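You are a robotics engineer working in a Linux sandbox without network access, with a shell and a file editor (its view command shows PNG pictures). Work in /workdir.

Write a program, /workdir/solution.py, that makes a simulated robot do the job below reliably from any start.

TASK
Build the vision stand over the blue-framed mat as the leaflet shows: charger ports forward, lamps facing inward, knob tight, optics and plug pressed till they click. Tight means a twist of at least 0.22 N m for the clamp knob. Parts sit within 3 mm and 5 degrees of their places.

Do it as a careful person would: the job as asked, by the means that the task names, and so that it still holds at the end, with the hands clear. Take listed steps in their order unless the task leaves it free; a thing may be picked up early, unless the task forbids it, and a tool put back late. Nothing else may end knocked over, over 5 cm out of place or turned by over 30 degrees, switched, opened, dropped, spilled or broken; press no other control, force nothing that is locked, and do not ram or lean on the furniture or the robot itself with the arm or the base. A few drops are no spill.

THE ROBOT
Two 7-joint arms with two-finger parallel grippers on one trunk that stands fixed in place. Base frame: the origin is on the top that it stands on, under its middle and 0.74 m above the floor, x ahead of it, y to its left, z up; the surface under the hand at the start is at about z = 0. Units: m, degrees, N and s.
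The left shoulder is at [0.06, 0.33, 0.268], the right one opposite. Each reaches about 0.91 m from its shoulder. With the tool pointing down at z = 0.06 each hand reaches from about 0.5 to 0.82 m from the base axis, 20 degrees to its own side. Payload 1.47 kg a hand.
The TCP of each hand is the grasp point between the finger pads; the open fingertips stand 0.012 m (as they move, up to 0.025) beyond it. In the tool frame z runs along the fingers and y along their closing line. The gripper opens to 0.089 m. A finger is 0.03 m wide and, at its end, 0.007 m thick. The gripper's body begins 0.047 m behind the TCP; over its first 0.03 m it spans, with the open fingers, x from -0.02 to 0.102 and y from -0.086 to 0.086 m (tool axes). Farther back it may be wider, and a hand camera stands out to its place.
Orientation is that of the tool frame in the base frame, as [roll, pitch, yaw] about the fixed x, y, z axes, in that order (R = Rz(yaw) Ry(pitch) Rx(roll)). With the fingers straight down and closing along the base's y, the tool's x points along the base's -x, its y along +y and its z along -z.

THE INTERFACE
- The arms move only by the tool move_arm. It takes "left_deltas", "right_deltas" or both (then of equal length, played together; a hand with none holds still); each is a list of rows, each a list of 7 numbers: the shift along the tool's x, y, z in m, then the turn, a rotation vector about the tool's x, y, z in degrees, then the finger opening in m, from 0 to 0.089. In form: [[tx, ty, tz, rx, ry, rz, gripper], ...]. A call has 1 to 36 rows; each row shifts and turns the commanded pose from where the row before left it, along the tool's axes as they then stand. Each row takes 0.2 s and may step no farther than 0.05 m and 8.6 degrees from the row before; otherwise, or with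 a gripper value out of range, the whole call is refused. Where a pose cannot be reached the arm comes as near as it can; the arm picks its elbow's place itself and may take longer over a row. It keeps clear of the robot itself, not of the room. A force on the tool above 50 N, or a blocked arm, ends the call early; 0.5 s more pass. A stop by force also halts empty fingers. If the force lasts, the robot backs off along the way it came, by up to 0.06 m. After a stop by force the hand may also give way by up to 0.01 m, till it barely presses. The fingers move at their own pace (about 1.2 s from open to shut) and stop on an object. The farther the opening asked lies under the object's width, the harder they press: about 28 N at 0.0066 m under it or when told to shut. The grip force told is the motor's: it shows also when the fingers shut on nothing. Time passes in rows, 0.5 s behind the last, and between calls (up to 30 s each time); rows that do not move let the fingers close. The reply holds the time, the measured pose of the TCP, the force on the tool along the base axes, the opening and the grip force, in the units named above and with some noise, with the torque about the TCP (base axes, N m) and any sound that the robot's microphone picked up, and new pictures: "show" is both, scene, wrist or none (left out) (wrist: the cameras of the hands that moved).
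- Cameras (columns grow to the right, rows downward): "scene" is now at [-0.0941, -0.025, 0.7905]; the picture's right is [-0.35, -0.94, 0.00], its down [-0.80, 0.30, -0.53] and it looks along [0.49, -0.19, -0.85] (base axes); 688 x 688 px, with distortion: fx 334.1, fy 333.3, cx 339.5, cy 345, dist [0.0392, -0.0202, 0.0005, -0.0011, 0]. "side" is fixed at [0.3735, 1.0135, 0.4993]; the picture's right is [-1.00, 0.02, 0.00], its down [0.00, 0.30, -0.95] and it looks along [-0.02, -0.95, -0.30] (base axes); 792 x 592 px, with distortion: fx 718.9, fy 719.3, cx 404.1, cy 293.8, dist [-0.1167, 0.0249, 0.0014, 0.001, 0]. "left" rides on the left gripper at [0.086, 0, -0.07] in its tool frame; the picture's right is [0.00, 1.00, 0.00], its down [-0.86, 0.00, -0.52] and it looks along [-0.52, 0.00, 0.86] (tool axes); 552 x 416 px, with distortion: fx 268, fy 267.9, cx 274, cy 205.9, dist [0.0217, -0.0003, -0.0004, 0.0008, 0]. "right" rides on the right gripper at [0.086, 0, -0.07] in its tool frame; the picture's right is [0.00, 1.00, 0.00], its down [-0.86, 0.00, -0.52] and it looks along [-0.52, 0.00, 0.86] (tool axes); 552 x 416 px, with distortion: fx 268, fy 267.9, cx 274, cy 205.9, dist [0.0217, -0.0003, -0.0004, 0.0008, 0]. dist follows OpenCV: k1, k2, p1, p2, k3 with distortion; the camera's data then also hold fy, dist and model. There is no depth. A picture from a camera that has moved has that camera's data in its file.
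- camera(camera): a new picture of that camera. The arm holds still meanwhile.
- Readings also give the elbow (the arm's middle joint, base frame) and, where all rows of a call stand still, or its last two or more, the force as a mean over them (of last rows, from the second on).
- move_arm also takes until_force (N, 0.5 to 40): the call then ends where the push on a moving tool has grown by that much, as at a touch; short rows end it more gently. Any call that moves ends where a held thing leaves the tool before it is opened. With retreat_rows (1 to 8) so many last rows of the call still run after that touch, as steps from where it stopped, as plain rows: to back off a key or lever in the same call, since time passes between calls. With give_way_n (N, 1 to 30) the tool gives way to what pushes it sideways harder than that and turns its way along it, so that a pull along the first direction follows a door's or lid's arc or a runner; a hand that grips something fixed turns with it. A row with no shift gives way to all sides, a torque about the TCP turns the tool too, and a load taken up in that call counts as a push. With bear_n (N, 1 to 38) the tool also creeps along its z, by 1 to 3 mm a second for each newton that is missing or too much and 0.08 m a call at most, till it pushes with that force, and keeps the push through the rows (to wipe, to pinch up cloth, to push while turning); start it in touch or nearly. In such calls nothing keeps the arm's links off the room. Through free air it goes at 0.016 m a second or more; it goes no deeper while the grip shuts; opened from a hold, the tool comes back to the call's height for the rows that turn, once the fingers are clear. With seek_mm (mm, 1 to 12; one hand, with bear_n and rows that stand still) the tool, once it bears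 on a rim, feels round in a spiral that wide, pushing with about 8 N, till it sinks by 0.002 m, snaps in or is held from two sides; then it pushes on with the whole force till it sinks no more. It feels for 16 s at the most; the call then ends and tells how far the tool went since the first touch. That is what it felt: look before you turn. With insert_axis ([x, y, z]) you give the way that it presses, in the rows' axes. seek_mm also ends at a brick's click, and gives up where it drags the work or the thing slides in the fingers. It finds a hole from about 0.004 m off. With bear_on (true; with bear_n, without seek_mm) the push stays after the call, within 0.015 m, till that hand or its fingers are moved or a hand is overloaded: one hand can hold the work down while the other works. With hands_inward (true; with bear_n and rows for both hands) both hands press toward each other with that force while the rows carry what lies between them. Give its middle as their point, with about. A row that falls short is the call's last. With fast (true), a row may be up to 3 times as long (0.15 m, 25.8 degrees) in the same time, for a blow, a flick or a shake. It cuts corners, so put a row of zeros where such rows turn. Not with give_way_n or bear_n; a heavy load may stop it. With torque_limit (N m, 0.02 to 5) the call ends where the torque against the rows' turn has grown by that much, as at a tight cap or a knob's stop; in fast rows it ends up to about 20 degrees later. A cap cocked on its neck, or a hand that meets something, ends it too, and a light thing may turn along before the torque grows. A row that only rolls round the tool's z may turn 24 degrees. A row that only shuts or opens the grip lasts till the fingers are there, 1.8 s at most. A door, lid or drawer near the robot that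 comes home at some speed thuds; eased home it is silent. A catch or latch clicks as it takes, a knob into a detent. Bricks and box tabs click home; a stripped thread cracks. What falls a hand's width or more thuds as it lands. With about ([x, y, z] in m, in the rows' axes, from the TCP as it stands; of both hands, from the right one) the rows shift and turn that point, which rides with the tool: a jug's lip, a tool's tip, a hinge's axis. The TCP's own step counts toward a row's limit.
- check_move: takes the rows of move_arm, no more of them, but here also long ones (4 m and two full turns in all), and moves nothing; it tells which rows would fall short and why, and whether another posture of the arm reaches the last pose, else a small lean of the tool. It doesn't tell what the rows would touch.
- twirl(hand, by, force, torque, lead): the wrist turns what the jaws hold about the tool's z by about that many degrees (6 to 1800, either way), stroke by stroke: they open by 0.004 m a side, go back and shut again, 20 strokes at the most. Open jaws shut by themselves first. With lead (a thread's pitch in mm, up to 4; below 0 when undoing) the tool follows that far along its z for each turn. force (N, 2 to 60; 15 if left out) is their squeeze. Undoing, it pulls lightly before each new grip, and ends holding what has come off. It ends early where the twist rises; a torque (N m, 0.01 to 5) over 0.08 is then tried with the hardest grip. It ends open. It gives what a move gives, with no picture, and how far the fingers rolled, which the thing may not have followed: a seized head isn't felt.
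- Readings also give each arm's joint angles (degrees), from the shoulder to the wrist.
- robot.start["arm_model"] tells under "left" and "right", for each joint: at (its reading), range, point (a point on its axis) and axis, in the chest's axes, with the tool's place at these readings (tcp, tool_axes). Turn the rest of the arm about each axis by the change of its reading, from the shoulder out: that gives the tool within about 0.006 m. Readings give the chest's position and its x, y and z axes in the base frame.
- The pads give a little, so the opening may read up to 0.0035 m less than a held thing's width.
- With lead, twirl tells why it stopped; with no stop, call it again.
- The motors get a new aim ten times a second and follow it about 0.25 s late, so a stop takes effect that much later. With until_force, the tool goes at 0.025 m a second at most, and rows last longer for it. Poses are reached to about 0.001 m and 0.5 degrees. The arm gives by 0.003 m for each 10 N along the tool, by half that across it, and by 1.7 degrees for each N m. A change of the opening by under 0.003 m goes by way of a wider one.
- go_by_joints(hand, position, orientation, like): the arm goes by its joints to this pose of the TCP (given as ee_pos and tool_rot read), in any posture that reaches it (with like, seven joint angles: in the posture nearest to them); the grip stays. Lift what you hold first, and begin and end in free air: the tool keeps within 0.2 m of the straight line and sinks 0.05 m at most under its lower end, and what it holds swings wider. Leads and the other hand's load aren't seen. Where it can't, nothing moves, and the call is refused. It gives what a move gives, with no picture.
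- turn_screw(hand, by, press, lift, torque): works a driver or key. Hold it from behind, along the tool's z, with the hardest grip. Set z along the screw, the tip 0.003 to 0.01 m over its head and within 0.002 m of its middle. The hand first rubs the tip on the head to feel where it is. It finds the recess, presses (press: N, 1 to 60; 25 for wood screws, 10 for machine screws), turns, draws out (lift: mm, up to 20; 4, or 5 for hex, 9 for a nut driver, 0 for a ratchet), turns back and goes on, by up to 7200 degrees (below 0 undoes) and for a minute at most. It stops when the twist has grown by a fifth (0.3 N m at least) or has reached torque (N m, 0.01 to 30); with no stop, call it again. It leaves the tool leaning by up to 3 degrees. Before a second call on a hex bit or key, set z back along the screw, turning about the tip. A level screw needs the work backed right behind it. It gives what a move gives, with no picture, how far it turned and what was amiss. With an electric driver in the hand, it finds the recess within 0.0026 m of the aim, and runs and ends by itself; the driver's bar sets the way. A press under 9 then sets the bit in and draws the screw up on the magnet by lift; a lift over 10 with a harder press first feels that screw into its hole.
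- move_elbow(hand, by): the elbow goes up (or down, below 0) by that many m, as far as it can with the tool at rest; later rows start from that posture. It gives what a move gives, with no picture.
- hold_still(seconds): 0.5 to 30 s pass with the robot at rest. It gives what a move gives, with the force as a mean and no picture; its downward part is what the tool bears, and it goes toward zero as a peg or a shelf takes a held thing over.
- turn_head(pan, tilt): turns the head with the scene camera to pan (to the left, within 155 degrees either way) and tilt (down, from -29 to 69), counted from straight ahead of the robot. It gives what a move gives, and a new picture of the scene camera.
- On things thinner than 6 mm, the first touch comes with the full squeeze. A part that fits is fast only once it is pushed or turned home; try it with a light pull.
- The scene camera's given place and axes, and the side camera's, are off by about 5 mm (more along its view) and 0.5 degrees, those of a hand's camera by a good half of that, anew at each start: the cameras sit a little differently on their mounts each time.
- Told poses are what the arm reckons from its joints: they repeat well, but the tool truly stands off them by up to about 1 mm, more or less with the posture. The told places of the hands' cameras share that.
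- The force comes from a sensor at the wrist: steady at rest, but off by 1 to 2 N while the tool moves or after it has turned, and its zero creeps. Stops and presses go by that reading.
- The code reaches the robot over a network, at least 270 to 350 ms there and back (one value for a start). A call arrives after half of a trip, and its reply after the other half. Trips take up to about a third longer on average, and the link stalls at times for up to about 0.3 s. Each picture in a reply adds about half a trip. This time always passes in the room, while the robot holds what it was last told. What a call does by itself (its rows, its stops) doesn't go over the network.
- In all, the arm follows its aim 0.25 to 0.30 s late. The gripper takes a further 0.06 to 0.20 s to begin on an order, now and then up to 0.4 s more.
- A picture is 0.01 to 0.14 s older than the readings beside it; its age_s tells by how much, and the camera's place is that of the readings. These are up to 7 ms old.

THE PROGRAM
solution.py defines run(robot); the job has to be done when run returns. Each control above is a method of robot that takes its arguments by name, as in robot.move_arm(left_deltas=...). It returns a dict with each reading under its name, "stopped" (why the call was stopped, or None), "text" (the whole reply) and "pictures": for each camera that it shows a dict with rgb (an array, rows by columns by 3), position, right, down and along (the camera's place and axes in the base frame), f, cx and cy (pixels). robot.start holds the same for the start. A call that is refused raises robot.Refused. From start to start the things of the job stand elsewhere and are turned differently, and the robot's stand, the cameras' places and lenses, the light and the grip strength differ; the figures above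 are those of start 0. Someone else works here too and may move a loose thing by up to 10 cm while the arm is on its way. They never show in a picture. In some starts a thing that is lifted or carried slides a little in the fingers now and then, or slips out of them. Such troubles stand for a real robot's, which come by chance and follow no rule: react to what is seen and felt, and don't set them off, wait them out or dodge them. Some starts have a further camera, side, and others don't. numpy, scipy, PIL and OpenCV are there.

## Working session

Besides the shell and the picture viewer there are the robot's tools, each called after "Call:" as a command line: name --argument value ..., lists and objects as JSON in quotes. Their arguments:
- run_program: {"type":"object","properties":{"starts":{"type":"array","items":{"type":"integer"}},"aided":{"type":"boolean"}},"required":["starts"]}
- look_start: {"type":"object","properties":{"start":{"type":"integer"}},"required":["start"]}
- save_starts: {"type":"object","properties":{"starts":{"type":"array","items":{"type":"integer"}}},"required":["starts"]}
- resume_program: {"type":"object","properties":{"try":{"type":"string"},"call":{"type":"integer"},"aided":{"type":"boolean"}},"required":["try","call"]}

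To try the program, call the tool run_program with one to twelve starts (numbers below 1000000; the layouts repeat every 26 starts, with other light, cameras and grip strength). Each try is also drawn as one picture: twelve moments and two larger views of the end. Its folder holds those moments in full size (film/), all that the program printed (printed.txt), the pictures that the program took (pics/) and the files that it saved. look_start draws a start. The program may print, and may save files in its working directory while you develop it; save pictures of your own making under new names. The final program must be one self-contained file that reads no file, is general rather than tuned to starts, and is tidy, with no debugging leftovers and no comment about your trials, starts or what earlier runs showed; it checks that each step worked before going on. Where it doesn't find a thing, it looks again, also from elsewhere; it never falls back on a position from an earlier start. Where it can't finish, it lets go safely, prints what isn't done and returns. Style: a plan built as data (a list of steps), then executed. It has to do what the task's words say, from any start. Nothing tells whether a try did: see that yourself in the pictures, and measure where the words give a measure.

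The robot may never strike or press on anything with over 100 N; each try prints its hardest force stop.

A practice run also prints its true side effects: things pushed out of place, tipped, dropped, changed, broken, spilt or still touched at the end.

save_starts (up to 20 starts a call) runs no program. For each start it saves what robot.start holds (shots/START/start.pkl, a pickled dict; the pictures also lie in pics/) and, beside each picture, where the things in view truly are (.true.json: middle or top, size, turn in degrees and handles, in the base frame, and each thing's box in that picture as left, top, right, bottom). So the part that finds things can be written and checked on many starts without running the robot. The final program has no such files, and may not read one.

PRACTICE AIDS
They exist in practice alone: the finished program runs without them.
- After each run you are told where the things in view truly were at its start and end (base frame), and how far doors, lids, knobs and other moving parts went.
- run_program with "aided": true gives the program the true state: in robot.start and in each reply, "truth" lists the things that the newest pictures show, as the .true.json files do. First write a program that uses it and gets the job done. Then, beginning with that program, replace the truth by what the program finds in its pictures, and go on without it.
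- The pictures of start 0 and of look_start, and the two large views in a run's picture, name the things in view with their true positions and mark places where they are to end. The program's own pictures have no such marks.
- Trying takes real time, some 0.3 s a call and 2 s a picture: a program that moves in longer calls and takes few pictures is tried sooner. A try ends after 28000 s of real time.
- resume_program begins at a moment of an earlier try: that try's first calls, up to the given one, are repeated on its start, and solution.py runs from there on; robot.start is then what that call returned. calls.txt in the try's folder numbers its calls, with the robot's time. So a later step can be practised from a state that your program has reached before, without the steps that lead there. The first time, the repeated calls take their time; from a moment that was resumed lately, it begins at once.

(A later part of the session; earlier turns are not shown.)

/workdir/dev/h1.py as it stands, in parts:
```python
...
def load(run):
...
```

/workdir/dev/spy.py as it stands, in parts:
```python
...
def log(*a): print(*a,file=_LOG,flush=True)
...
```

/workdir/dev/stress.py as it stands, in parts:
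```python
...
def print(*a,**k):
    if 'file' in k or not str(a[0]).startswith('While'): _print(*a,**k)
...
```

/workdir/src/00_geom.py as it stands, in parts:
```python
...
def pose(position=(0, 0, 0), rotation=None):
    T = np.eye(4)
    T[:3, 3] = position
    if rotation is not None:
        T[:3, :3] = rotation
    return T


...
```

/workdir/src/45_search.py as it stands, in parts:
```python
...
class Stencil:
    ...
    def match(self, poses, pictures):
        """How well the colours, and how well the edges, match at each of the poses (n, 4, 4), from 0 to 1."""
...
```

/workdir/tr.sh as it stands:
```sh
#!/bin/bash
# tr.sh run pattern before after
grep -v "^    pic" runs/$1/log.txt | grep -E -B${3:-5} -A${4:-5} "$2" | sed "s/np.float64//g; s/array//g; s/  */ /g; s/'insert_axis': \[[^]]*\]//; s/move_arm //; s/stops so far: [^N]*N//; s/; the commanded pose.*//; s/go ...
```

```bash
cd /workdir && cat > ev.sh <<'EOF'
#!/bin/bash
# ev.sh run from to : events only
awk -v a=$2 -v b=$3 'NR>=a&&NR<=b{print NR": "$0}' runs/$1/log.txt | grep -E "^[0-9]+: (STEP|TROUBLE|found|study|seated|FAILED|DROP|width|oriented${4:+|$4})" | sed "s/np.float64//g; s/array//g; s/  */ /g; s/; the commanded pose.*//; s/\(\.[0-9][0-9][0-9]\)[0-9]*/\1/g" | cut -c1-${W:-190}
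EOF
chmod +x ev.sh; ./ev.sh 029_start2 340 1054 recheck | head -70
```

```text
343: width -0.4
347: DROP yellow peg swing
350: TROUBLE DROPPED
365: found 4 [('yellow peg', (0.55), ([ 229., -364., 15.]), 180)]
378: study yellow peg 4 [(0.54), (0.52)] [0. 0.] 180 [ 228.62 -364.08 14.76] ('TRUE', [0.23, -0.365, 0.015], 11.0, 180, [0.0, 0.03])
379: STEP red peg 14.4 left 0 Grasp 90 0 [-2.5 0. 4. ] Spare None 90 90 MB482
388: recheck red peg [0. 0.49] 0.39 [ 411.06 -172.76 7.93] ('TRUE', [0.412, -0.174, 0.008], 168.0, 90, [-0.002, 0.017])
392: recheck red peg [0. 4.24] 0.44 [ 411.57 -173.85 7.92] ('TRUE', [0.412, -0.174, 0.008], 168.0, 90, [-0.002, 0.017])
395: TROUBLE the fingers did not get round the red peg
397: STEP red peg 15.6 right 0 Pinch 0 89.743 [-2.5 0. 4. ] Spare None 90 90 MB499
407: recheck red peg [0. 1.58] 0.25 [ 410.41 -174.35 7.92] ('TRUE', [0.412, -0.174, 0.008], 168.0, 90, [-0.002, 0.017])
411: recheck red peg [0. 0.57] 0.44 [ 411.01 -173.33 7.91] ('TRUE', [0.412, -0.174, 0.008], 168.0, 90, [-0.002, 0.017])
415: width -2.4
423: STEP radio plug 7.1 left 0 Grasp -30 165 [ 0. 0. 10.] Spare None 0 0 MB485
431: recheck radio plug [0. 0.] 0.63 [ 176.88 -317.64 17.67] ('TRUE', [0.177, -0.319, 0.018], 9.0, 0, [0.0, 0.035])
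435: recheck radio plug [0. 0.] 0.6 [ 176.95 -318.06 17.62] ('TRUE', [0.177, -0.319, 0.018], 9.0, 0, [0.0, 0.035])
439: width 2.1
440: TROUBLE the fingers missed the radio plug
443: TROUBLE there is no way to get hold of the yellow peg
461: found 4 [('radio plug', (0.55), ([ 175., -318., 18.]), 0), ('yellow peg', (0.44), ([ 229., -364., 15.]), 180)]
474: study yellow peg 4 [(0.39), (0.39)] [0. 0.] 180 [ 228.52 -364.17 14.69] ('TRUE', [0.23, -0.365, 0.015], 11.0, 180, [0.0, 0.03])
475: STEP radio plug 7.8 left 0 Grasp -30 180 [ 0. 0. 10.] Spare None 0 0 MB537
482: recheck radio plug [0. 0.] 0.64 [ 176.15 -317.87 17.51] ('TRUE', [0.177, -0.319, 0.018], 9.0, 0, [0.0, 0.035])
486: recheck radio plug [0. 0.] 0.61 [ 176.67 -318.39 17.48] ('TRUE', [0.177, -0.319, 0.018], 9.0, 0, [0.0, 0.035])
490: width 2.1
491: TROUBLE the fingers missed the radio plug
494: TROUBLE there is no way to get hold of the yellow peg
511: found 4 [('radio plug', (0.57), ([ 176., -318., 17.]), 0), ('yellow peg', (0.22), ([ 230., -364., 15.]), 0)]
524: study yellow peg 4 [(0.15), (0.29)] [ 0. 180.] 180 [ 228.73 -364.27 14.78] ('TRUE', [0.23, -0.365, 0.015], 11.0, 180, [0.0, 0.03])
566: found 11 []
567: STEP radio plug 12.7 right 0 Grasp -30 0 [ 0. 0. 10.] Spare None 0 0 MB615
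571: recheck radio plug [0. 0.] 0.61 [ 176.09 -318.35 17.47] ('TRUE', [0.177, -0.32, 0.018], 9.0, 0, [0.0, 0.035])
575: recheck radio plug [0. 0.] 0.61 [ 176.36 -318.91 17.44] ('TRUE', [0.177, -0.32, 0.018], 9.0, 0, [0.0, 0.035])
579: width 1.6
615: found 4 []
656: found 11 []
657: TROUBLE there is no way to get hold of the yellow peg
670: found 4 [('yellow peg', (0.25), ([ 229., -364., 15.]), 180)]
683: study yellow peg 4 [(0.21), (0.22)] [0. 0.] 180 [ 228.53 -364.24 14.76] ('TRUE', [0.23, -0.365, 0.015], 11.0, 180, [0.0, 0.03])
724: found 11 []
725: TROUBLE there is no way to get hold of the yellow peg
738: found 4 []
779: found 11 []
780: TROUBLE the yellow peg is not to be found
793: found 4 [('yellow peg', (0.62), ([ 229., -364., 15.]), 180)]
806: study yellow peg 4 [(0.51), (0.53)] [0. 0.] 180 [ 228.66 -364.29 14.8 ] ('TRUE', [0.23, -0.365, 0.015], 11.0, 180, [0.0, 0.03])
807: TROUBLE there is no way to get hold of the yellow peg
820: found 4 [('yellow peg', (0.46), ([ 229., -364., 15.]), 180)]
833: study yellow peg 4 [(0.38), (0.39)] [0. 0.] 180 [ 228.77 -363.99 14.81] ('TRUE', [0.23, -0.365, 0.015], 11.0, 180, [0.0, 0.03])
834: TROUBLE there is no way to get hold of the yellow peg
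847: found 4 [('yellow peg', (0.33), ([ 229., -364., 15.]), 180)]
860: study yellow peg 4 [(0.3), (0.31)] [0. 0.] 180 [ 228.7 -364.01 14.81] ('TRUE', [0.23, -0.365, 0.015], 11.0, 180, [0.0, 0.03])
901: found 11 []
902: TROUBLE there is no way to get hold of the yellow peg
915: found 4 [('yellow peg', (0.25), ([ 229., -364., 15.]), 180)]
928: study yellow peg 4 [(0.22), (0.23)] [0. 0.7] 179 [ 228.46 -364.2 15.01] ('TRUE', [0.23, -0.365, 0.015], 11.0, 180, [0.0, 0.03])
969: found 11 []
970: TROUBLE there is no way to get hold of the yellow peg
983: found 4 []
1024: found 11 []
1025: TROUBLE the yellow peg is not to be found
1026: FAILED the yellow peg could not be fitted
1040: study green peg 4 [(0.51), (0.54)] [0. 0.] 0 [327.84 -56.8 14.7 ] ('TRUE', [0.33, -0.058, 0.015], -147.0, 0, [0.0, 0.03])
1041: STEP green peg 4.6 right 0 Grasp 0 285 [0. 0. 4.] Seat 0.0 0 0 MB728
1045: recheck green peg [0. 0.] 0.4 [327.63 -56.74 14.7 ] ('TRUE', [0.33, -0.058, 0.015], -147.0, 0, [0.0, 0.03])
1049: recheck green peg [0. 0.] 0.51 [328.27 -56.91 14.68] ('TRUE', [0.33, -0.058, 0.015], -147.0, 0, [0.0, 0.03])
1053: width 0.1
```

```bash
cd /workdir && ./ev.sh 029_start2 1487 2900 | head -48; sed -n 1,71p src/30_robot.py
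```

```text
1488: DROP charger down
1491: TROUBLE DROPPED
1507: found 4 [('charger', (0.23), ([ 378., -440., 27.]), 180)]
1520: oriented [15, 102, -8, 90, 23, 173, -6, 135]
1521: study charger 4 [(0.18)] [ 0. 157.23] 23 [ 377.23 -437.31 25.02] ('TRUE', [0.331, -0.305, 0.043], -90.0, 10, [0.024, 0.063])
1562: found 11 [('charger', (0.23), ([421., -96., 15.]), 0)]
1580: oriented [61, 49, 34, 14, 27, 13, 48, 49]
1581: study charger 4 [(0.23)] [0.01 0.29] 0 [427.01 -90.31 14.97] ('TRUE', [0.331, -0.305, 0.043], -90.0, 10, [0.024, 0.063])
1582: STEP charger 2.2 right 0 Grasp 0 0 [0. 0. 0.] Seat 0 0 0 MB596
1591: oriented [34, 49, 40, 17, 20, 12, 18, 13]
1592: TROUBLE the charger lies otherwise than it seemed to
1611: found 4 []
1666: found 11 [('charger', (0.36), ([424., -92., 11.]), 0)]
1684: study charger 4 [(0.0)] [0. 0.] 0 [424.34 -92.21 11.17] ('TRUE', [0.331, -0.305, 0.043], -90.0, 10, [0.024, 0.063])
1685: TROUBLE the charger is not to be found
1699: found 4 []
1754: found 11 [('charger', (0.34), ([424., -92., 15.]), 0)]
1772: oriented [108, 63, 76, 33, 62, 48, 56, 30]
1773: study charger 4 [(0.23)] [0. 0.05] 0 [425.97 -92.29 10.7 ] ('TRUE', [0.331, -0.305, 0.043], -90.0, 10, [0.024, 0.063])
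1774: STEP charger 2.9 right 0 Grasp 0 0 [ 0. 0. -4.] Seat 0 0 0 MB581
1783: oriented [48, 43, 33, 29, 9, 18, 4, 20]
1788: oriented [206, 120, 132, 65, 102, 60, 106, 60]
1792: width -10.0
1793: TROUBLE the fingers missed the charger
1814: found 4 []
1869: found 11 []
1870: TROUBLE the charger is not to be found
1889: found 4 []
1944: found 11 [('charger', (0.3), ([424., -91., 15.]), 0)]
1962: oriented [79, 60, 51, 28, 58, 61, 43, 27]
1963: study charger 4 [(0.2)] [0. 0.41] 0 [427.4 -90.99 14.97] ('TRUE', [0.331, -0.305, 0.043], -90.0, 10, [0.024, 0.063])
1964: STEP charger 2.1 right 0 Grasp 0 180 [0. 0. 0.] Seat 0 0 0 MB580
1973: oriented [37, 42, 1, 9, -11, 5, -13, 8]
1974: TROUBLE the charger lies otherwise than it seemed to
1993: found 4 []
2048: found 11 [('charger', (0.38), ([425., -93., 11.]), 0)]
2066: oriented [40, 35, -3, 3, -15, -1, -22, 3]
2067: study charger 4 [(0.27)] [0.01 0.64] 0 [427.35 -95.11 14.95] ('TRUE', [0.331, -0.305, 0.043], -90.0, 10, [0.024, 0.063])
2068: STEP charger 2.2 right 0 Grasp 0 180 [0. 0. 0.] Seat 0 0 0 MB592
2077: TROUBLE the charger is not where it was
2096: found 4 []
2151: found 11 [('charger', (0.25), ([424., -91., 15.]), 0)]
2169: oriented [69, 56, 37, 23, 53, 55, 37, 22]
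2170: study charger 4 [(0.14)] [0. 0.06] 0 [427.43 -91. 14.96] ('TRUE', [0.331, -0.305, 0.043], -90.0, 10, [0.024, 0.063])
2171: TROUBLE the charger is not to be found
2185: found 4 []
2240: found 11 []
2241: TROUBLE the charger is not to be found
# ---------------------------------------------------------------- the robot's own shape

OPEN = 0.089
DOWN = pose(rotation=np.diag([-1.0, 1.0, -1.0]))
HAND_CAMERA = shift(0.086, 0, -0.0695) @ turn(EY, -31.16) @ turn(EZ, 90)
PAD_WIDTH, PAD_LENGTH, PAD_THICKNESS = 30.5, 41, 7

# Capsules along the arm: link, both ends in that link's axes, radius; mm.
LIMBS = [
    (0, (0, 0, -230), (0, 0, 0), 50), (0, (0, 0, 0), (0, 65, 0), 46),
    (1, (0, 68, 0), (0, 68, 105), 44), (1, (0, 68, 105), (0, 0, 105), 44),
    (1, (0, 0, 105), (0, 0, 215), 44),
    (2, (0, 0, 215), (52, 0, 293), 43), (2, (52, 0, 293), (52, -62, 293), 42),
    (3, (0, -66, 0), (-78, -66, 60), 40), (3, (-78, -66, 60), (-78, 0, 60), 40),
    (3, (-78, 0, 60), (-78, 0, 185), 40),
    (4, (0, 0, -157), (0, -52, -85), 31), (4, (0, -52, -85), (0, -50, 0), 35),
    (5, (0, -30, 0), (0, 0, 0), 38), (5, (0, 0, 0), (-76, 0, 0), 38),
    (5, (-76, 0, -12), (-76, 0, 90), 40),
    (6, (2, -16, -125), (5, -24, -70), 34), (6, (2, 16, -125), (5, 24, -70), 34),
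    (6, (-35, 0, -110), (-35, 0, -90), 21), (6, (55, 0, -108), (91, 0, -83), 20),
]
MAST_POLE = ((-15, 0, 90), (-160, 0, 740), 25)
HEAD = ((-160, 0, 740), (-130, 0, 800), 90)
MAST_FOOT = Shape(rod(104, 0, 40, 'any', (-16, 0)), Prism((80, 68), 40, 72, 'any', (-16, 0)),
                  Prism((190, 54), 72, 92, 'any', (-23, 0)), spacing=4)
ARM_FOOT = Shape(rod(128, 0, 12, 'any'), rod(100, 12, 170, 'any'),
                 Prism((60, 56), 12, 50, 'any', (-70, 0)), spacing=4)


def beads(first, last, radius):
    """A capsule given in mm, as spheres (n, 4)."""
    count = 1 + int(np.ceil(np.linalg.norm(np.subtract(last, first)) / (0.8 * radius)))
    return np.linspace((*first, radius), (*last, radius), count) * MM


MAST_BEADS = np.r_[beads(*MAST_POLE), beads(*HEAD)]
LIMB_BEADS = np.vstack([beads(*limb[1:]) for limb in LIMBS])
LIMB_LINKS = np.concatenate([[limb[0]] * len(beads(*limb[1:])) for limb in LIMBS])


def tip_reach(width):
    """How far the fingertips stand beyond the TCP; they swing forward as they close."""
    link, inset = 55 * MM, 9 * MM
    ahead = np.sqrt(link ** 2 - (np.array([width, OPEN]) / 2 - inset) ** 2)
    return 12 * MM + ahead[0] - ahead[1]


def finger_prisms(width):
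    """Both pads, then the fingers' backs and their links, in the tool's axes."""
    half, tip = width / MM / 2, tip_reach(width) / MM
    # Width, from and to how far behind the tip, from and to how far out of the pad's face.
    pieces = [(PAD_WIDTH, 0, PAD_LENGTH, 0, PAD_THICKNESS), (18, 10, 42, 6, 14), (26, 40, 54, 0, 20),
              (28, 50, 62, -10, 28), (14, 58, 70, 5, 36), (14, 66, 92, 10, 48 - half / 7)]
    return [Prism((across, outer - inner), tip - back, tip - front, 'dark',
                  (0, side * (half + (inner + outer) / 2)))
            for across, front, back, inner, outer in pieces for side in (1, -1)]


@lru_cache(40)
def fingers_shape(width):
    return Shape(*finger_prisms(width))


@lru_cache(40)
def gripper_shape(width):
    return Shape(*finger_prisms(width),
                 Prism((54, 108), -85, -46, 'any', (6, 0), 12), Prism((74, 104), -155, -85, 'any', corner=20),
                 Prism((28, 32), -122, -79, 'any', (-37, 0)), Prism((38, 30), -102, -63, 'any', (91, 0)),
                 Prism((40, 14), -128, -88, 'any', (56, 0)), spacing=5)
```

```bash
cd /workdir && ./ev.sh 029_start13 1455 1750 | head -14; echo; ./ev.sh 029_start13 2989 3600 "short|swerve|host|held" | head -70
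```

```text
1458: width 0.0
1462: DROP side lamp swing
1465: TROUBLE DROPPED
1481: found 4 [('side lamp', (0.25), ([ 483., -123., 40.]), 0)]
1500: oriented [68, 119]
1501: study side lamp 4 [(0.13), (0.24)] [0.04 0.18] 0 [ 482.48 -158.39 36.18] ('TRUE', [0.452, -0.131, 0.09], 161.0, 0, [0.058, 0.122])
1542: found 11 []
1543: TROUBLE the side lamp is not to be found
1556: found 4 []
1597: found 11 []
1598: TROUBLE the side lamp is not to be found
1611: found 4 []
1652: found 11 []
1653: TROUBLE the side lamp is not to be found

2990: DROP ring light up
2993: TROUBLE DROPPED
3011: found 4 [('ring light', (0.58), ([ 267., -322., 14.]), 0)]
3012: STEP ring light 6.2 right 0 Grasp 0 165 [0. 0. 2.] Seat 0.0 0 0 MB503
3022: short [0. 0.42]
3024: width -0.8
3031: held (([-0.06, 0.08, -0.1 ]), (0.2), (0.83)) (([ 0.09, 0.09, -0.27]), (0.3), (0.83)) ('TRUE', ([ 0. , -1.3, -0.4]), 1) 
3032: host [ 0.75 -1.76 -0.54 -0.01 -0.01 0.08] 0.8
3052: short [-0.66 0.66 -4.76]
3053: short [-0.66 0.66 -4.76]
3059: seated [-1.25 0.68 -4.76 -0.12 -0.52 0. ] 0.74 True [ 334.62 -157.63 154.7 ] ('TRUE', [0.334, -0.155, 0.152], -162.0, 2, [0.136, 0.167]) 
3073: study ring light 4 [(0.47)] [0. 0.] 0 [ 332.8 -156.28 153.35] ('TRUE', [0.334, -0.155, 0.152], -162.0, 2, [0.136, 0.167])
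3074: swerve [ -0.36 0.18 124.39] ['snap']
3075: STEP true 2.7 left 0 Grasp 0 0 [0. 0. 4.]
3084: short [0. 0.36]
3093: swerve [ 1.58 -0.18 123.78] ['snap']
3094: STEP lens 2.6 right 0 Grasp 0 0 [0. 0. 4.] Seat 0.0 0 0 MB500
3108: short [0. 0.07]
3110: width -0.1
3114: DROP lens swing
3117: TROUBLE DROPPED
3134: found 4 [('lens', (0.53), ([ 490., -298., 18.]), 90)]
3149: study lens 4 [(0.39), (0.42)] [0. 2.19] 90 [ 491.67 -298.06 17.32] ('TRUE', [0.492, -0.297, 0.018], 21.0, 82, [-0.009, 0.045])
3150: STEP lens 9.4 right 0 Grasp -60 330 [-12.5 0. 0. ] Seat 0.0 90 0 MB497
3160: short [0. 0.38]
3162: width -0.4
3170: held (([-0.23, 0.01, 0.18]), (-0.6), (0.71)) (([-1.93, -0.05, 1.54]), (-4.5), (0.81)) ('TRUE', ([-1.6, -0.3, -0.6]), 8) 
3171: host [-1.33 0.15 -1.31 0.01 0.01 0. ] 0.42
3179: short [ 0.08 -0.25 -1.39]
3180: short [ 0.08 -0.25 -1.39]
3186: seated [-1.37 0.41 -0.74 -0.14 -0.18 0. ] 0.7 True [ 334.39 -155.58 164.35] ('TRUE', [0.333, -0.155, 0.164], 90.0, 3, [0.142, 0.186]) 
3187: swerve [ 2.24 0.52 123.34] ['thud', 'snap']
3188: STEP camera 2.0 right 0 Grasp 0 165 [ 0. 0. 10.] Seat 0 0 0 MB496
3198: short [0. 0.24]
3200: width -0.5
3202: DROP camera up
3205: TROUBLE DROPPED
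3220: found 4 [('camera', (0.62), ([ 327., -366., 19.]), 0)]
3221: STEP camera 1.9 right 0 Grasp 0 165 [ 0. 0. 10.] Seat 0 0 0 MB496
3231: short [0. 0.19]
3233: width -0.5
3240: held (([0.11, 0.12, 0.14]), (-0.1), (0.88)) (([-0.01, 0.1 , 0.27]), (-0.2), (0.88)) ('TRUE', ([-0.5, -1.4, 0.1]), 0) 
3241: host [-2.36 -2.48 -0.1 0. 0. 0. ] 0.7
3257: short [-0.27 0.33 -3.06]
3261: short [-0.87 0.13 -5.66]
3267: seated [-3.11 0.07 -2.75 0. -0.52 -0. ] 0.84 True [ 333.89 -156.31 199.7 ] ('TRUE', [0.331, -0.155, 0.197], 106.0, 4, [0.177, 0.217]) 
3281: study camera 4 [(0.49)] [0. 0.] 0 [ 330.32 -156.11 197.04] ('TRUE', [0.331, -0.155, 0.197], 106.0, 4, [0.177, 0.217])
3282: STEP camera 0.0 left 0 Grasp 0 165 [ 0. 0. 10.] Seat 0 0 0 MB496
3296: short [0. 0.09]
3298: width -0.5
3305: held (([ 0. , -0.03, -0.06]), (1.8), (0.82)) (([ 0.45, -0.03, -0.32]), (3.3), (0.83)) ('TRUE', ([ 1.2, -0.9, 0.1]), 4) 
3306: host [-0.69 0.43 -0.1 0. 0. 0. ] 0.55
3321: short [-0.86 -0.49 -2.42]
3329: short [-0.66 -0.09 -5.32]
3335: seated [ 1.71 -0.51 0.42 0.14 0.36 -0.01] 0.75 True [ 333.2 -155.87 199.59] ('TRUE', [0.335, -0.156, 0.2], 108.0, 5, [0.179, 0.221]) 
3336: swerve [ 0.21 -0.54 122.77] []
3337: STEP true 7.7 left 0 Grasp 15 165 [-7.5 0. -2. ]
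3342: short [0. 0.54]
3353: swerve [ -0.04 0.02 122.05] []
3354: STEP true 7.7 left 0 Grasp 15 165 [-7.5 0. -2. ]
3359: short [0. 0.35]
3370: swerve [ -0.24 -0.39 121.22] []
3371: STEP true 7.4 left 0 Grasp 15 150 [-10. 0. -2.]
3376: short [0. 0.12]
3387: STEP camera 0.0 left 0 Grasp 0 150 [ 0. 0. 10.] Seat 0 0 0 MB496
3397: short [0. 0.17]
3399: width -0.5
3404: short [-0. -0.2 0.56]
3405: short [-0. -0.2 0.56]
3411: seated [-3.98 -0.06 -0.88 -0.01 -0.41 -0. ] 0.8 True [ 334.68 -156. 197.01] ('TRUE', [0.331, -0.155, 0.196], 108.0, 3, [0.176, 0.216]) 
```

View /workdir/runs/029_start13/film.png

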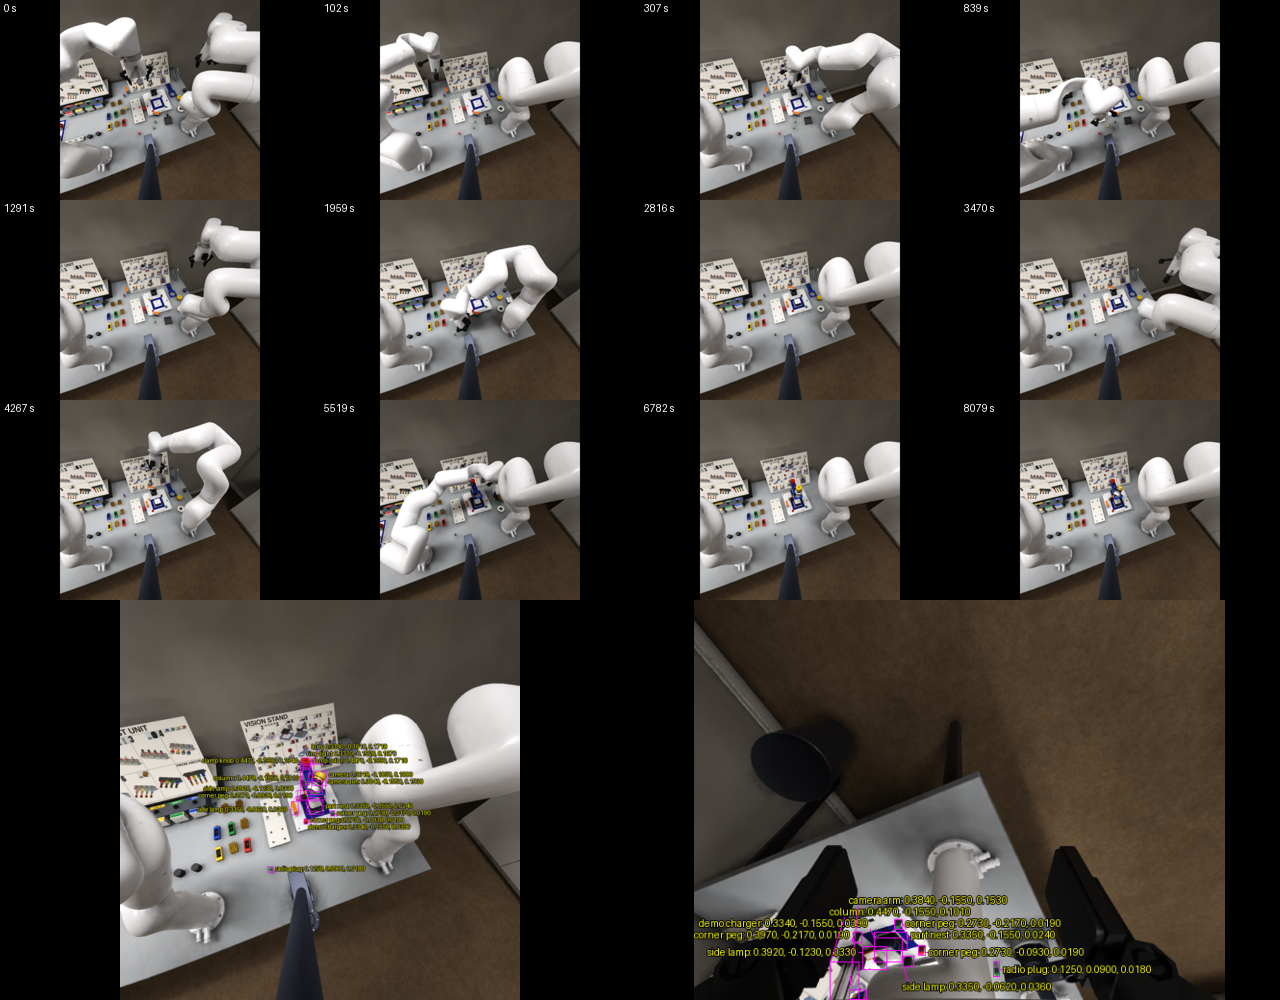

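```bash
cd /workdir && sed -n 3808,3828p runs/029_start5/log.txt | grep -v "^    pic" | sed "s/  */ /g; s/ M \[[^]]*\]//" | cut -c1-200; echo; ./ev.sh 029_start4 254 725 | cut -c1-150 | grep -v "^[0-9]*: width"
```

```text
short [ 0.55 -1.02 -0.6 ]
 #2576 move_arm l 3r t 7445.7 p [334. -56.4 215.1] F [ 0.2 -0.3 0.1] w 58.1 0.1 
 #2577 move_arm l 3r t 7447.2 p [334.5 -56.4 260.1] F [-0.1 -0.5 -0.1] w 58.1 0.0 
 #2578 move_arm l 1r {'show': 'wrist'} t 7448.3 p [334.3 -56.7 259.9] F [ 0.1 -0.3 -0.1] w 58.1 0.1 
 #2579 move_arm l 4r t 7450.2 p [333.2 -55.5 295.6] F [ 0.4 -0.5 0. ] w 58.1 0.1 
seated [-0. -0.87 -1.04 -0.03 -0.13 -0.01] 0.77 True [332.13 -55.57 201.1 ] ('TRUE', [0.333, -0.057, 0.201], -6.0, 1, [0.182, 0.22]) 
swerve [ -1.74 -2.13 126.21] ['snap, pop']
STEP true 7.3 left 0 Grasp 15 240 [-10. 0. -2.]
 #2580 go_by_joints l t 7460.6 p [324. -70. 262.4] F [ 0.7 -2.5 0.5] w 58.1 0.0 dq3 q[ 55 7 8 102 -14 79 127]
 #2581 move_arm l 3r t 7462.6 p [324.4 -69.5 262.8] F [ 0.6 -2.4 0.5] w 72.1 0.1 
 #2582 move_arm l 4r t 7464.4 p [323.4 -70. 222.6] F [ 0.9 -2.6 0.5] w 72.1 0.1 
 #2583 move_arm l 9r {'until_force': 5} t 7467.1 p [323.6 -69.3 182.3] F [-0.4 0.1 -0.1] w 72.1 0.0 
short [0. 0.24]
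 #2584 move_arm l 3r t 7469.6 p [323.2 -73. 189.2] F [ 0.4 0. -0.1] w 49.7 0.1 heard: snap stopped in row 3 (left hand): the held thing left the tool; the commanded pose is now the measured one
 #2585 move_arm l 5r {'until_force': 6} t 7471.6 p [324.1 -70.6 189.7] F [-0.3 -1. 0.9] w 48.3 0.4 
 #2586 move_arm l 9r {'until_force': 4} t 7473.9 p [324.8 -70.5 188.7] F [-0.5 0.5 0. ] w 61.6 0.0 stopped in row 7 (left hand): the force on the tool changed by as much as was asked; the commanded po
 #2587 move_arm l 3r t 7475.8 p [324.5 -70.9 189.1] F [0.2 0.5 0.4] w 72.1 0.0 
 #2588 move_arm l 3r t 7477.5 p [323.6 -70.8 234.1] F [ 0.3 -0.1 0.1] w 72.1 0.1 
 #2589 move_arm l 1r {'show': 'wrist'} t 7478.6 p [323.9 -70.9 234.1] F [ 0.2 -0.1 0.4] w 72.1 0.1 

255: DROP yellow peg swing
258: TROUBLE DROPPED
273: found 4 [('yellow peg', (0.37), ([371., 114., 8.]), 90)]
295: study yellow peg 4 [(0.33), (0.33)] [0. 3.85] 90 [371.48 110.98 7.86] ('TRUE', [0.219, 0.067, 0.008], -178.0, 90, [-0.003, 0.019])
296: STEP yellow peg 19.9 left 0 Grasp -90 180 [0. 0. 4.] Spare None 90 90 MB431
305: TROUBLE the yellow peg is not where it was
324: found 4 [('yellow peg', (0.42), ([276., 170., 8.]), 90)]
341: study yellow peg 4 [(0.38), (0.39)] [0. 4.75] 90 [275.34 166.98 8.09] ('TRUE', [0.219, 0.067, 0.008], -178.0, 90, [-0.003, 0.019])
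342: STEP yellow peg 20.2 right 0 Grasp 90 0 [0. 0. 4.] Spare None 90 90 MB445
356: TROUBLE the yellow peg is not where it was
375: found 4 [('yellow peg', (0.24), ([442., 135., 15.]), 0)]
388: study yellow peg 4 [(0.11), (0.33)] [ 0.04 90. ] 90 [475.85 120.05 7.98] ('TRUE', [0.475, -0.048, 0.008], 153.0, 90, [-0.002, 0.017])
389: STEP yellow peg 19.7 left 0 Grasp 90 0 [0. 0. 4.] Spare None 90 90 MB472
400: TROUBLE the fingers did not get round the yellow peg
419: study yellow peg 4 [(0.26), (0.26)] [0. 6.08] 91 [476.73 120.78 8.47] ('TRUE', [0.475, -0.048, 0.008], 153.0, 90, [-0.002, 0.017])
435: found 4 [('yellow peg', (0.45), ([473., -47., 8.]), 90)]
452: study yellow peg 4 [(0.39), (0.38)] [0. 2.1] 89 [473.02 -46.42 6.65] ('TRUE', [0.475, -0.048, 0.008], 153.0, 90, [-0.002, 0.017])
453: STEP side lamp 4.6 left 0 Grasp 0 90 [ 0. 0. 10.] Spare None 0 0 MB553
458: oriented [110, -45]
463: oriented [117, -13]
479: STEP yellow peg 21.8 right 0 Grasp -90 180 [0. 0. 4.] Spare None 89 90 MB545
528: study yellow peg 4 [(0.39), (0.39)] [0. 9.72] 90 [102.31 119.78 7.94] ('TRUE', [0.105, 0.119, 0.008], -163.0, 90, [-0.002, 0.017])
529: STEP yellow peg 17.4 right 0 Grasp -90 180 [0. 0. 4.] Spare None 90 90 MB548
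574: study yellow peg 4 [(0.52), (0.52)] [0. 0.92] 90 [161.59 81.5 7.77] ('TRUE', [0.164, 0.08, 0.008], -128.0, 90, [-0.002, 0.017])
575: STEP yellow peg 13.4 left 0 Grasp 60 195 [-2.5 0. 0. ] Seat 0.007 90 0 MB561
582: TROUBLE the left arm cannot reach that far
584: STEP yellow peg 18.3 left 0 Grasp 60 195 [-2.5 0. 0. ] Seat 0.007 90 0 MB567
593: TROUBLE the yellow peg is not where it was
610: found 4 [('yellow peg', (0.49), ([125., 137., 8.]), 90)]
625: study yellow peg 4 [(0.51), (0.49)] [0. 1.76] 89 [124.68 137.41 7.16] ('TRUE', [0.128, 0.136, 0.008], 42.0, 90, [-0.001, 0.018])
626: STEP yellow peg 21.1 right 0 Grasp -90 180 [0. 0. 4.] Spare None 89 90 MB582
669: study yellow peg 4 [(0.47), (0.48)] [0. 9.73] 90 [142.54 -40.37 7.91] ('TRUE', [0.144, -0.041, 0.008], -2.0, 90, [-0.002, 0.017])
670: STEP yellow peg 16.4 right 0 Grasp 90 0 [5. 0. 4.] Spare None 90 90 MB595
707: study yellow peg 4 [(0.39), (0.39)] [0. 3.1] 90 [ 387.53 -359.75 7.83] ('TRUE', [0.387, -0.361, 0.008], 33.0, 90, [-0.002, 0.017])
708: STEP yellow peg 10.3 left 0 Grasp -30 315 [ 7.5 0. -4. ] Seat 0.0 90 0 MB619
724: TROUBLE the fingers missed the yellow peg
```

```bash
cd /workdir && ./ev.sh 029_start3 300 620 | cut -c1-170 | head -20; echo; ./ev.sh 029_start3 2360 2700 | cut -c1-170 | head -24; W=220 ./tr.sh 029_start8 "stops so far" 8 3 | head -14
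```

```text
303: DROP red peg swing
306: TROUBLE DROPPED
325: found 4 []
381: found 11 [('red peg', (0.48), ([42., 45., 8.]), 90)]
393: study red peg 3 [(0.34), (0.34)] [0. 1.65] 90 [41.94 46.37 7.03] ('TRUE', [0.041, 0.044, 0.008], -105.0, 90, [-0.001, 0.017])
394: TROUBLE there is no way to get hold of the red peg
413: found 4 [('red peg', (0.26), ([42., 48., 8.]), 90)]
428: study red peg 3 [(0.24), (0.22)] [0. 0.81] 90 [42.2 47.84 7.92] ('TRUE', [0.041, 0.044, 0.008], -105.0, 90, [-0.001, 0.017])
473: found 11 []
474: TROUBLE there is no way to get hold of the red peg
493: found 4 []
550: found 11 [('red peg', (0.33), ([30., 49., 7.]), 91)]
558: study red peg 3 [(0.17), (0.21)] [ 0.01 174.31] 90 [42.16 45.62 8. ] ('TRUE', [0.041, 0.044, 0.008], -105.0, 90, [-0.001, 0.017])
559: TROUBLE there is no way to get hold of the red peg
578: found 4 []

2372: width -0.2
2374: DROP ring light up
2377: TROUBLE DROPPED
2401: found 4 [('ring light', (0.71), ([ 13., -223., 27.]), 76)]
2402: study ring light 3 [(0.71), (0.71)] [0. 0.19] 76 [ 13.45 -222.68 26.61] ('TRUE', [0.013, -0.224, 0.028], 123.0, 76, [-0.013, 0.068])
2403: STEP ring light 10.1 left 0 Grasp 45 75 [15. 0. 0.] Seat 0.0 76 0 MB575
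2408: TROUBLE the left arm has no clear way
2409: STEP ring light 10.2 left 0 Grasp -30 255 [-10. 0. 0.] Seat 0.0 76 0 MB570
2410: TROUBLE the left arm has no clear way
2411: STEP ring light 9.3 right 0 Grasp -30 255 [-10. 0. 0.] Seat 0.0 76 0 MB570
2422: TROUBLE the right arm cannot reach that far
2424: STEP ring light 19.3 left 0 Grasp -30 0 [-2.5 0. 8. ] Spare None 76 0 MB572
2427: TROUBLE the left arm has no clear way
2428: STEP ring light 20.9 left 0 Grasp -30 0 [-2.5 0. 8. ] Spare None 76 0 MB576
2429: TROUBLE the left arm has no clear way
2430: STEP ring light 22.4 left 0 Grasp -30 0 [-2.5 0. 8. ] Spare None 76 0 MB577
2431: TROUBLE the left arm has no clear way
2432: STEP ring light 15.5 right 0 Grasp 30 0 [-5. 0. 6.] Spare None 76 0 MB576
2444: TROUBLE the right arm cannot reach that far
2446: STEP ring light 23.8 left 0 Grasp -30 0 [-2.5 0. 8. ] Spare None 76 0 MB576
2450: TROUBLE the left arm has no clear way
2451: STEP ring light 16.2 right 0 Grasp 45 0 [0. 0. 6.] Spare None 76 0 MB576
2465: TROUBLE the right arm cannot reach that far
2467: STEP ring light 17.2 left 0 Grasp 30 285 [-5. 0. 6.] Spare None 76 0 MB576
 #511 J l t 1521.7 p [223.6 7.1 243.8] F [ 0. -0.2 -0.2] w 16.0 24.3 dq1 q[-61 33 133 134 -25 72 -49]
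 #512 l 16r t 1526.6 p [222.2 6.9 77.6] F [ 0. 0. -0.2] w 16.0 24.7 
 #513 l 1r PIC t 1527.7 p [222.2 6.9 77.6] F [ 0.2 -0.2 -0.3] w 16.0 24.8 
held (([-0.19, -0.22, 0.01]), (-0.2), (0.83)) (([-1.33, -0.4 , 1. ]), (-2.9), (0.8)) ('TRUE', ([-0.5, 1.1, -1.1]), 0) 
host [ 0.75 -0.91 -0.11 -0.01 -0.1 0.12] 0.91
 #514 l 5r t 1530.1 p [222.9 6.5 61.2] F [ 0. -0.1 -0.3] w 16.0 24.3 
 #515 l 18r {'until_force': 4} t 1532.7 p [223.5 6.7 54.4] F [-0.5 0.4 0.2] w 16.0 24.6 stopped in row 9 (left hand): touch
short [-0.05 -0.36 9.92]
 #516 l 5r {'bear_n': 8, 'seek_mm': 4, } t 1540.1 p [223. 7.3 41.4] F [ 0.2 -0.6 0.2] w 15.6 24.6 the left tool went since the first touch: [-0.0008, 0.0004, -0.0121]  stopped in row 5 (left hand): the force on the tool 
short [-0.55 0.24 -3.07]
 #517 l 3r t 1542.0 p [222.9 7.3 41.4] F [0. 0. 0.2] w 29.6 0.1 
 #518 l 3r t 1543.5 p [223.5 7.1 86.4] F [0.3 0.4 0. ] w 29.6 0.1 
 #519 l 1r PIC t 1544.6 p [223.4 7.1 86.1] F [0. 0.3 0. ] w 29.6 0.1 
 #520 l 14r t 1548.5 p [222.4 7.6 244.7] F [0. 0. 0.2] w 29.6 0.0 
```

```bash
cd /workdir && sed -n 2355,2450p runs/029_start3/log.txt | grep -v "^    pic\|1r {'show\|recheck" | sed "s/  */ /g; s/ M \[[^]]*\]//; s/ F \[[^]]*\]//; s/go_by_joints/J/; s/move_arm//; s/np.float64//g; s/ t [0-9.]*//" | cut -c1-250
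```

```text
 #1592  l 3r p [398.9 -53.7 270.2] w 23.6 0.1 
seated [ 0.05 -0.81 -1.27 0.01 0.02 0. ] 0.75 True [399.76 -54.33 160.6 ] 
STEP ring light 12.2 left 0 Grasp -30 120 [-2.5 0. 8. ] Spare None 0 0 MB576
 #1593 J l p [358. 32.4 325.3] w 23.6 0.1 dq0 q[ 36 -21 16 125 -15 65 -130]
 #1594 J l p [ 24.4 -220.6 133.8] w 23.6 0.1 dq1 q[ 35 20 56 130 -60 16 -132]
 #1596  l 5r p [ 25. -220.4 73.9] w 71.4 0.1 
 #1598  l 10r {'until_force': 5} p [ 23.7 -222.9 33.9] w 71.4 0.1 
short [0. 0.4]
 #1599  l 3r p [ 23.6 -222.8 34.1] w 57.8 26.1 
width -0.2
 #1600  l 3r {'until_force': 15} p [ 24.3 -222.4 49.4] w 57.8 25.4 
DROP ring light up
 #1601  l 9r p [ 25. -220.9 133.5] w 65.7 0.0 
 #1602  l 3r p [ 25. -220.9 133.4] w 47.5 0.0 
TROUBLE DROPPED
 #1603  l 3r p [ 25. -221. 133.4] w 62.7 0.1 
 #1604 J l p [487. -3.8 281.9] w 62.7 0.1 dq4 q[ 15 -3 30 120 -34 44 -107]
 #1605 J l p [553. 355.3 302.9] w 62.7 0.0 dq2 q[-12 -10 18 122 -27 54 -80]
 #1606 J l p [382.9 627.4 319.5] w 62.7 0.0 dq1 q[-49 -17 14 123 -17 64 -54]
 #1607 J l p [-76.8 621.8 349.1] w 62.7 0.1 dq4 q[-111 -30 -3 125 -2 85 2]
 #1608 J r p [ 293.9 -383.6 300.3] w 88.9 0.0 dq2 q[-12 -42 -4 140 3 89 -70]
 #1609 J r p [ 50.1 -165.1 243.8] w 88.9 0.0 dq0 q[ 84 -54 -3 154 7 93 -144]
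 #1611 J r p [ 165.7 -150.6 222.5] w 88.9 0.1 dq0 q[ 77 -55 -12 158 -11 80 -18]
 #1613 J r p [ 211.2 -469.8 273.8] w 88.9 0.1 dq0 q[-19 -56 -15 149 -12 89 -4]
 #1614 J r p [-104.5 -438.8 322.2] w 88.9 0.1 dq2 q[-112 -57 -18 140 -14 99 12]
 #1615 J r p [-104.3 -438.7 221.8] w 88.9 0.1 dq1 q[-115 -61 -23 158 -19 85 12]
 #1617 J r p [-104.5 -439.3 322.4] w 88.9 0.1 dq2 q[-111 -58 -19 141 -15 99 12]
 #1618 J r p [ 248. -377.5 330. ] w 88.9 0.1 dq0 q[ -2 -56 -5 141 -6 96 -28]
 #1619 J r p [ -33.6 -148.8 322.7] w 88.9 0.0 dq2 q[107 -54 8 142 3 94 -68]
 #1620 J r p [ -33.5 -149. 222.5] w 88.9 0.0 dq1 q[108 -57 10 160 5 79 -67]
found 4 [('ring light', (0.71), array([ 13., -223., 27.]), 76)]
study ring light 3 [(0.71), (0.71)] [0. 0.19] 76 [ 13.45 -222.68 26.61] ('TRUE', [0.013, -0.224, 0.028], 123.0, 76, [-0.013, 0.068])
STEP ring light 10.1 left 0 Grasp 45 75 [15. 0. 0.] Seat 0.0 76 0 MB575
 #1622 J r p [ -33.2 -148.6 323.2] w 88.9 0.2 dq1 q[107 -54 8 142 3 94 -68]
 #1623 J r p [ 259.6 -226.5 460.3] w 88.9 0.2 dq0 q[ 35 -51 -3 120 -3 99 -50]
 #1624 J r p [ 132.7 -549.6 575. ] w 88.9 0.1 dq1 q[-37 -48 -14 99 -10 104 -32]
 #1625 J r p [ -76.9 -623.2 348.6] w 88.9 0.1 dq4 q[-111 -30 -3 125 -2 85 2]
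TROUBLE the left arm has no clear way
STEP ring light 10.2 left 0 Grasp -30 255 [-10. 0. 0.] Seat 0.0 76 0 MB570
TROUBLE the left arm has no clear way
STEP ring light 9.3 right 0 Grasp -30 255 [-10. 0. 0.] Seat 0.0 76 0 MB570
 #1626 J r p [ -90.5 -279.8 155. ] w 88.9 0.1 dq2 q[-111 26 -73 138 1 102 93]
 #1627 J r p [ -49.2 -179.8 135.7] w 88.9 0.0 dq2 q[-108 88 -98 151 36 96 92]
 #1629  r 3r p [ -41.8 -191.1 116. ] w 71.4 0.0 
 #1631  r 19r {'until_force': 5} p [ -19.6 -223.7 62.5] w 71.4 0.0 right hand out of reach, approached as far as the arm can: row 15 (row 15: the arm would meet the robot's body; short by 0.005 m and 0.0 degrees)
TROUBLE the right arm cannot reach that far
 #1632  r 8r p [ -49.8 -179.9 135.8] w 71.4 0.1 
STEP ring light 19.3 left 0 Grasp -30 0 [-2.5 0. 8. ] Spare None 76 0 MB572
 #1633 J r p [-146.5 -325.9 222.8] w 71.4 0.1 dq2 q[-101 9 -44 135 -27 112 120]
 #1634 J r p [ -76.4 -622.8 348.7] w 71.4 0.0 dq4 q[-111 -30 -3 125 -1 85 1]
TROUBLE the left arm has no clear way
STEP ring light 20.9 left 0 Grasp -30 0 [-2.5 0. 8. ] Spare None 76 0 MB576
TROUBLE the left arm has no clear way
STEP ring light 22.4 left 0 Grasp -30 0 [-2.5 0. 8. ] Spare None 76 0 MB577
TROUBLE the left arm has no clear way
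STEP ring light 15.5 right 0 Grasp 30 0 [-5. 0. 6.] Spare None 76 0 MB576
 #1635 J r p [-266.6 -315.2 156.4] w 71.4 0.1 dq0 q[-117 34 -63 112 5 97 -51]
 #1636 J r p [-203.1 -345.9 168.1] w 71.4 0.0 dq4 q[ -87 59 -116 142 48 103 -91]
 #1637 J r p [ -28.7 -176.2 143. ] w 71.4 0.0 dq5 q[-108 88 -100 154 34 94 -89]
 #1639  r 5r p [ -16.6 -201.1 103.4] w 67.6 0.0 
 #1641  r 14r {'until_force': 5} p [ -5.4 -217.7 75. ] w 67.6 0.1 right hand out of reach, approached as far as the arm can: row 8 (row 8: the arm would meet the robot's body; short by 0.005 m and 0.0 degrees)
TROUBLE the right arm cannot reach that far
 #1642  r 7r p [ -30.3 -176. 143.2] w 67.6 0.0 
STEP ring light 23.8 left 0 Grasp -30 0 [-2.5 0. 8. ] Spare None 76 0 MB576
 #1643 J r p [-320.4 -319.7 218.8] w 67.6 0.1 dq1 q[-89 26 -82 118 -10 83 -49]
 #1644 J r p [-233.8 -523.4 200.9] w 67.6 0.0 dq8 q[-94 -2 -49 121 -5 84 -24]
 #1645 J r p [ -76.2 -622.1 348.2] w 67.6 0.0 dq4 q[-111 -30 -3 125 -2 85 2]
TROUBLE the left arm has no clear way
```

```bash
cd /workdir && cat > /tmp/t2.py <<'EOF'
import pickle,glob,numpy as np,re
np.set_printoptions(precision=0,suppress=True,linewidth=170)
for run in sorted(glob.glob('runs/02[089]_*')):
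    try: fh=open(run+'/p.pks','rb')
    except: continue
    handled={}; last=0
    for l in open(run+'/log.txt'):
        if l.startswith('    pic'): last=int(l.split()[1])
        elif l.startswith('STEP'): cur=re.match(r'STEP ([a-z ]+) ',l).group(1).split()[-1]
        elif l.startswith('short'): handled.setdefault(cur,last)
    first={}; i=-1; rep=set()
    while True:
        try: d=pickle.load(fh)
        except Exception: break
        if 'rgb' not in d: continue
        i+=1
        for t in d.get('truth') or []:
            n=t['name'].split()[-1]; c=np.array(t['centre'])*1e3
            if i>handled.get(n,1e9): continue
            L=first.setdefault(n,[])
            if not any(np.linalg.norm(c-x)<8 for x in L):
                L.append(c)
                if len(L)>{'peg':4,'lamp':2}.get(n,1): print(run[5:],n,'pic',i,'handled at',handled.get(n),L[-2:] if n not in('peg','lamp') else L,'tool',d['tool'][:3,3]*1e3)
    print(run[5:],i)
EOF
python3 /tmp/t2.py | sed 's/array//g; s/  */ /g'
```

```text
020_start1 163
020_start14 151
020_start17 151
020_start2 arm pic 100 handled at 106 [([ 444., -480., 10.]), ([ 386., -484., 10.])] tool [ 465. -479. 66.]
020_start2 130
020_start4 80
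020_start5 95
020_start7 113
020_start9 126
028_start2 174
028_start26 235
028_start32 161
028_start39 119
028_start4 110
028_start5 251
029_start13 plug pic 134 handled at 143 [([171., -84., 18.]), ([168., -48., 8.])] tool [ 155. -167. 226.]
029_start13 782
029_start2 1041
029_start3 charger pic 296 handled at 306 [([ 275., -293., 15.]), ([ 268., -233., 15.])] tool [ 285. -291. 78.]
029_start3 443
029_start4 1255
029_start5 plug pic 555 handled at 713 [([277., 214., 8.]), ([257., 216., 8.])] tool [232. 199. 215.]
029_start5 730
029_start8 786
```

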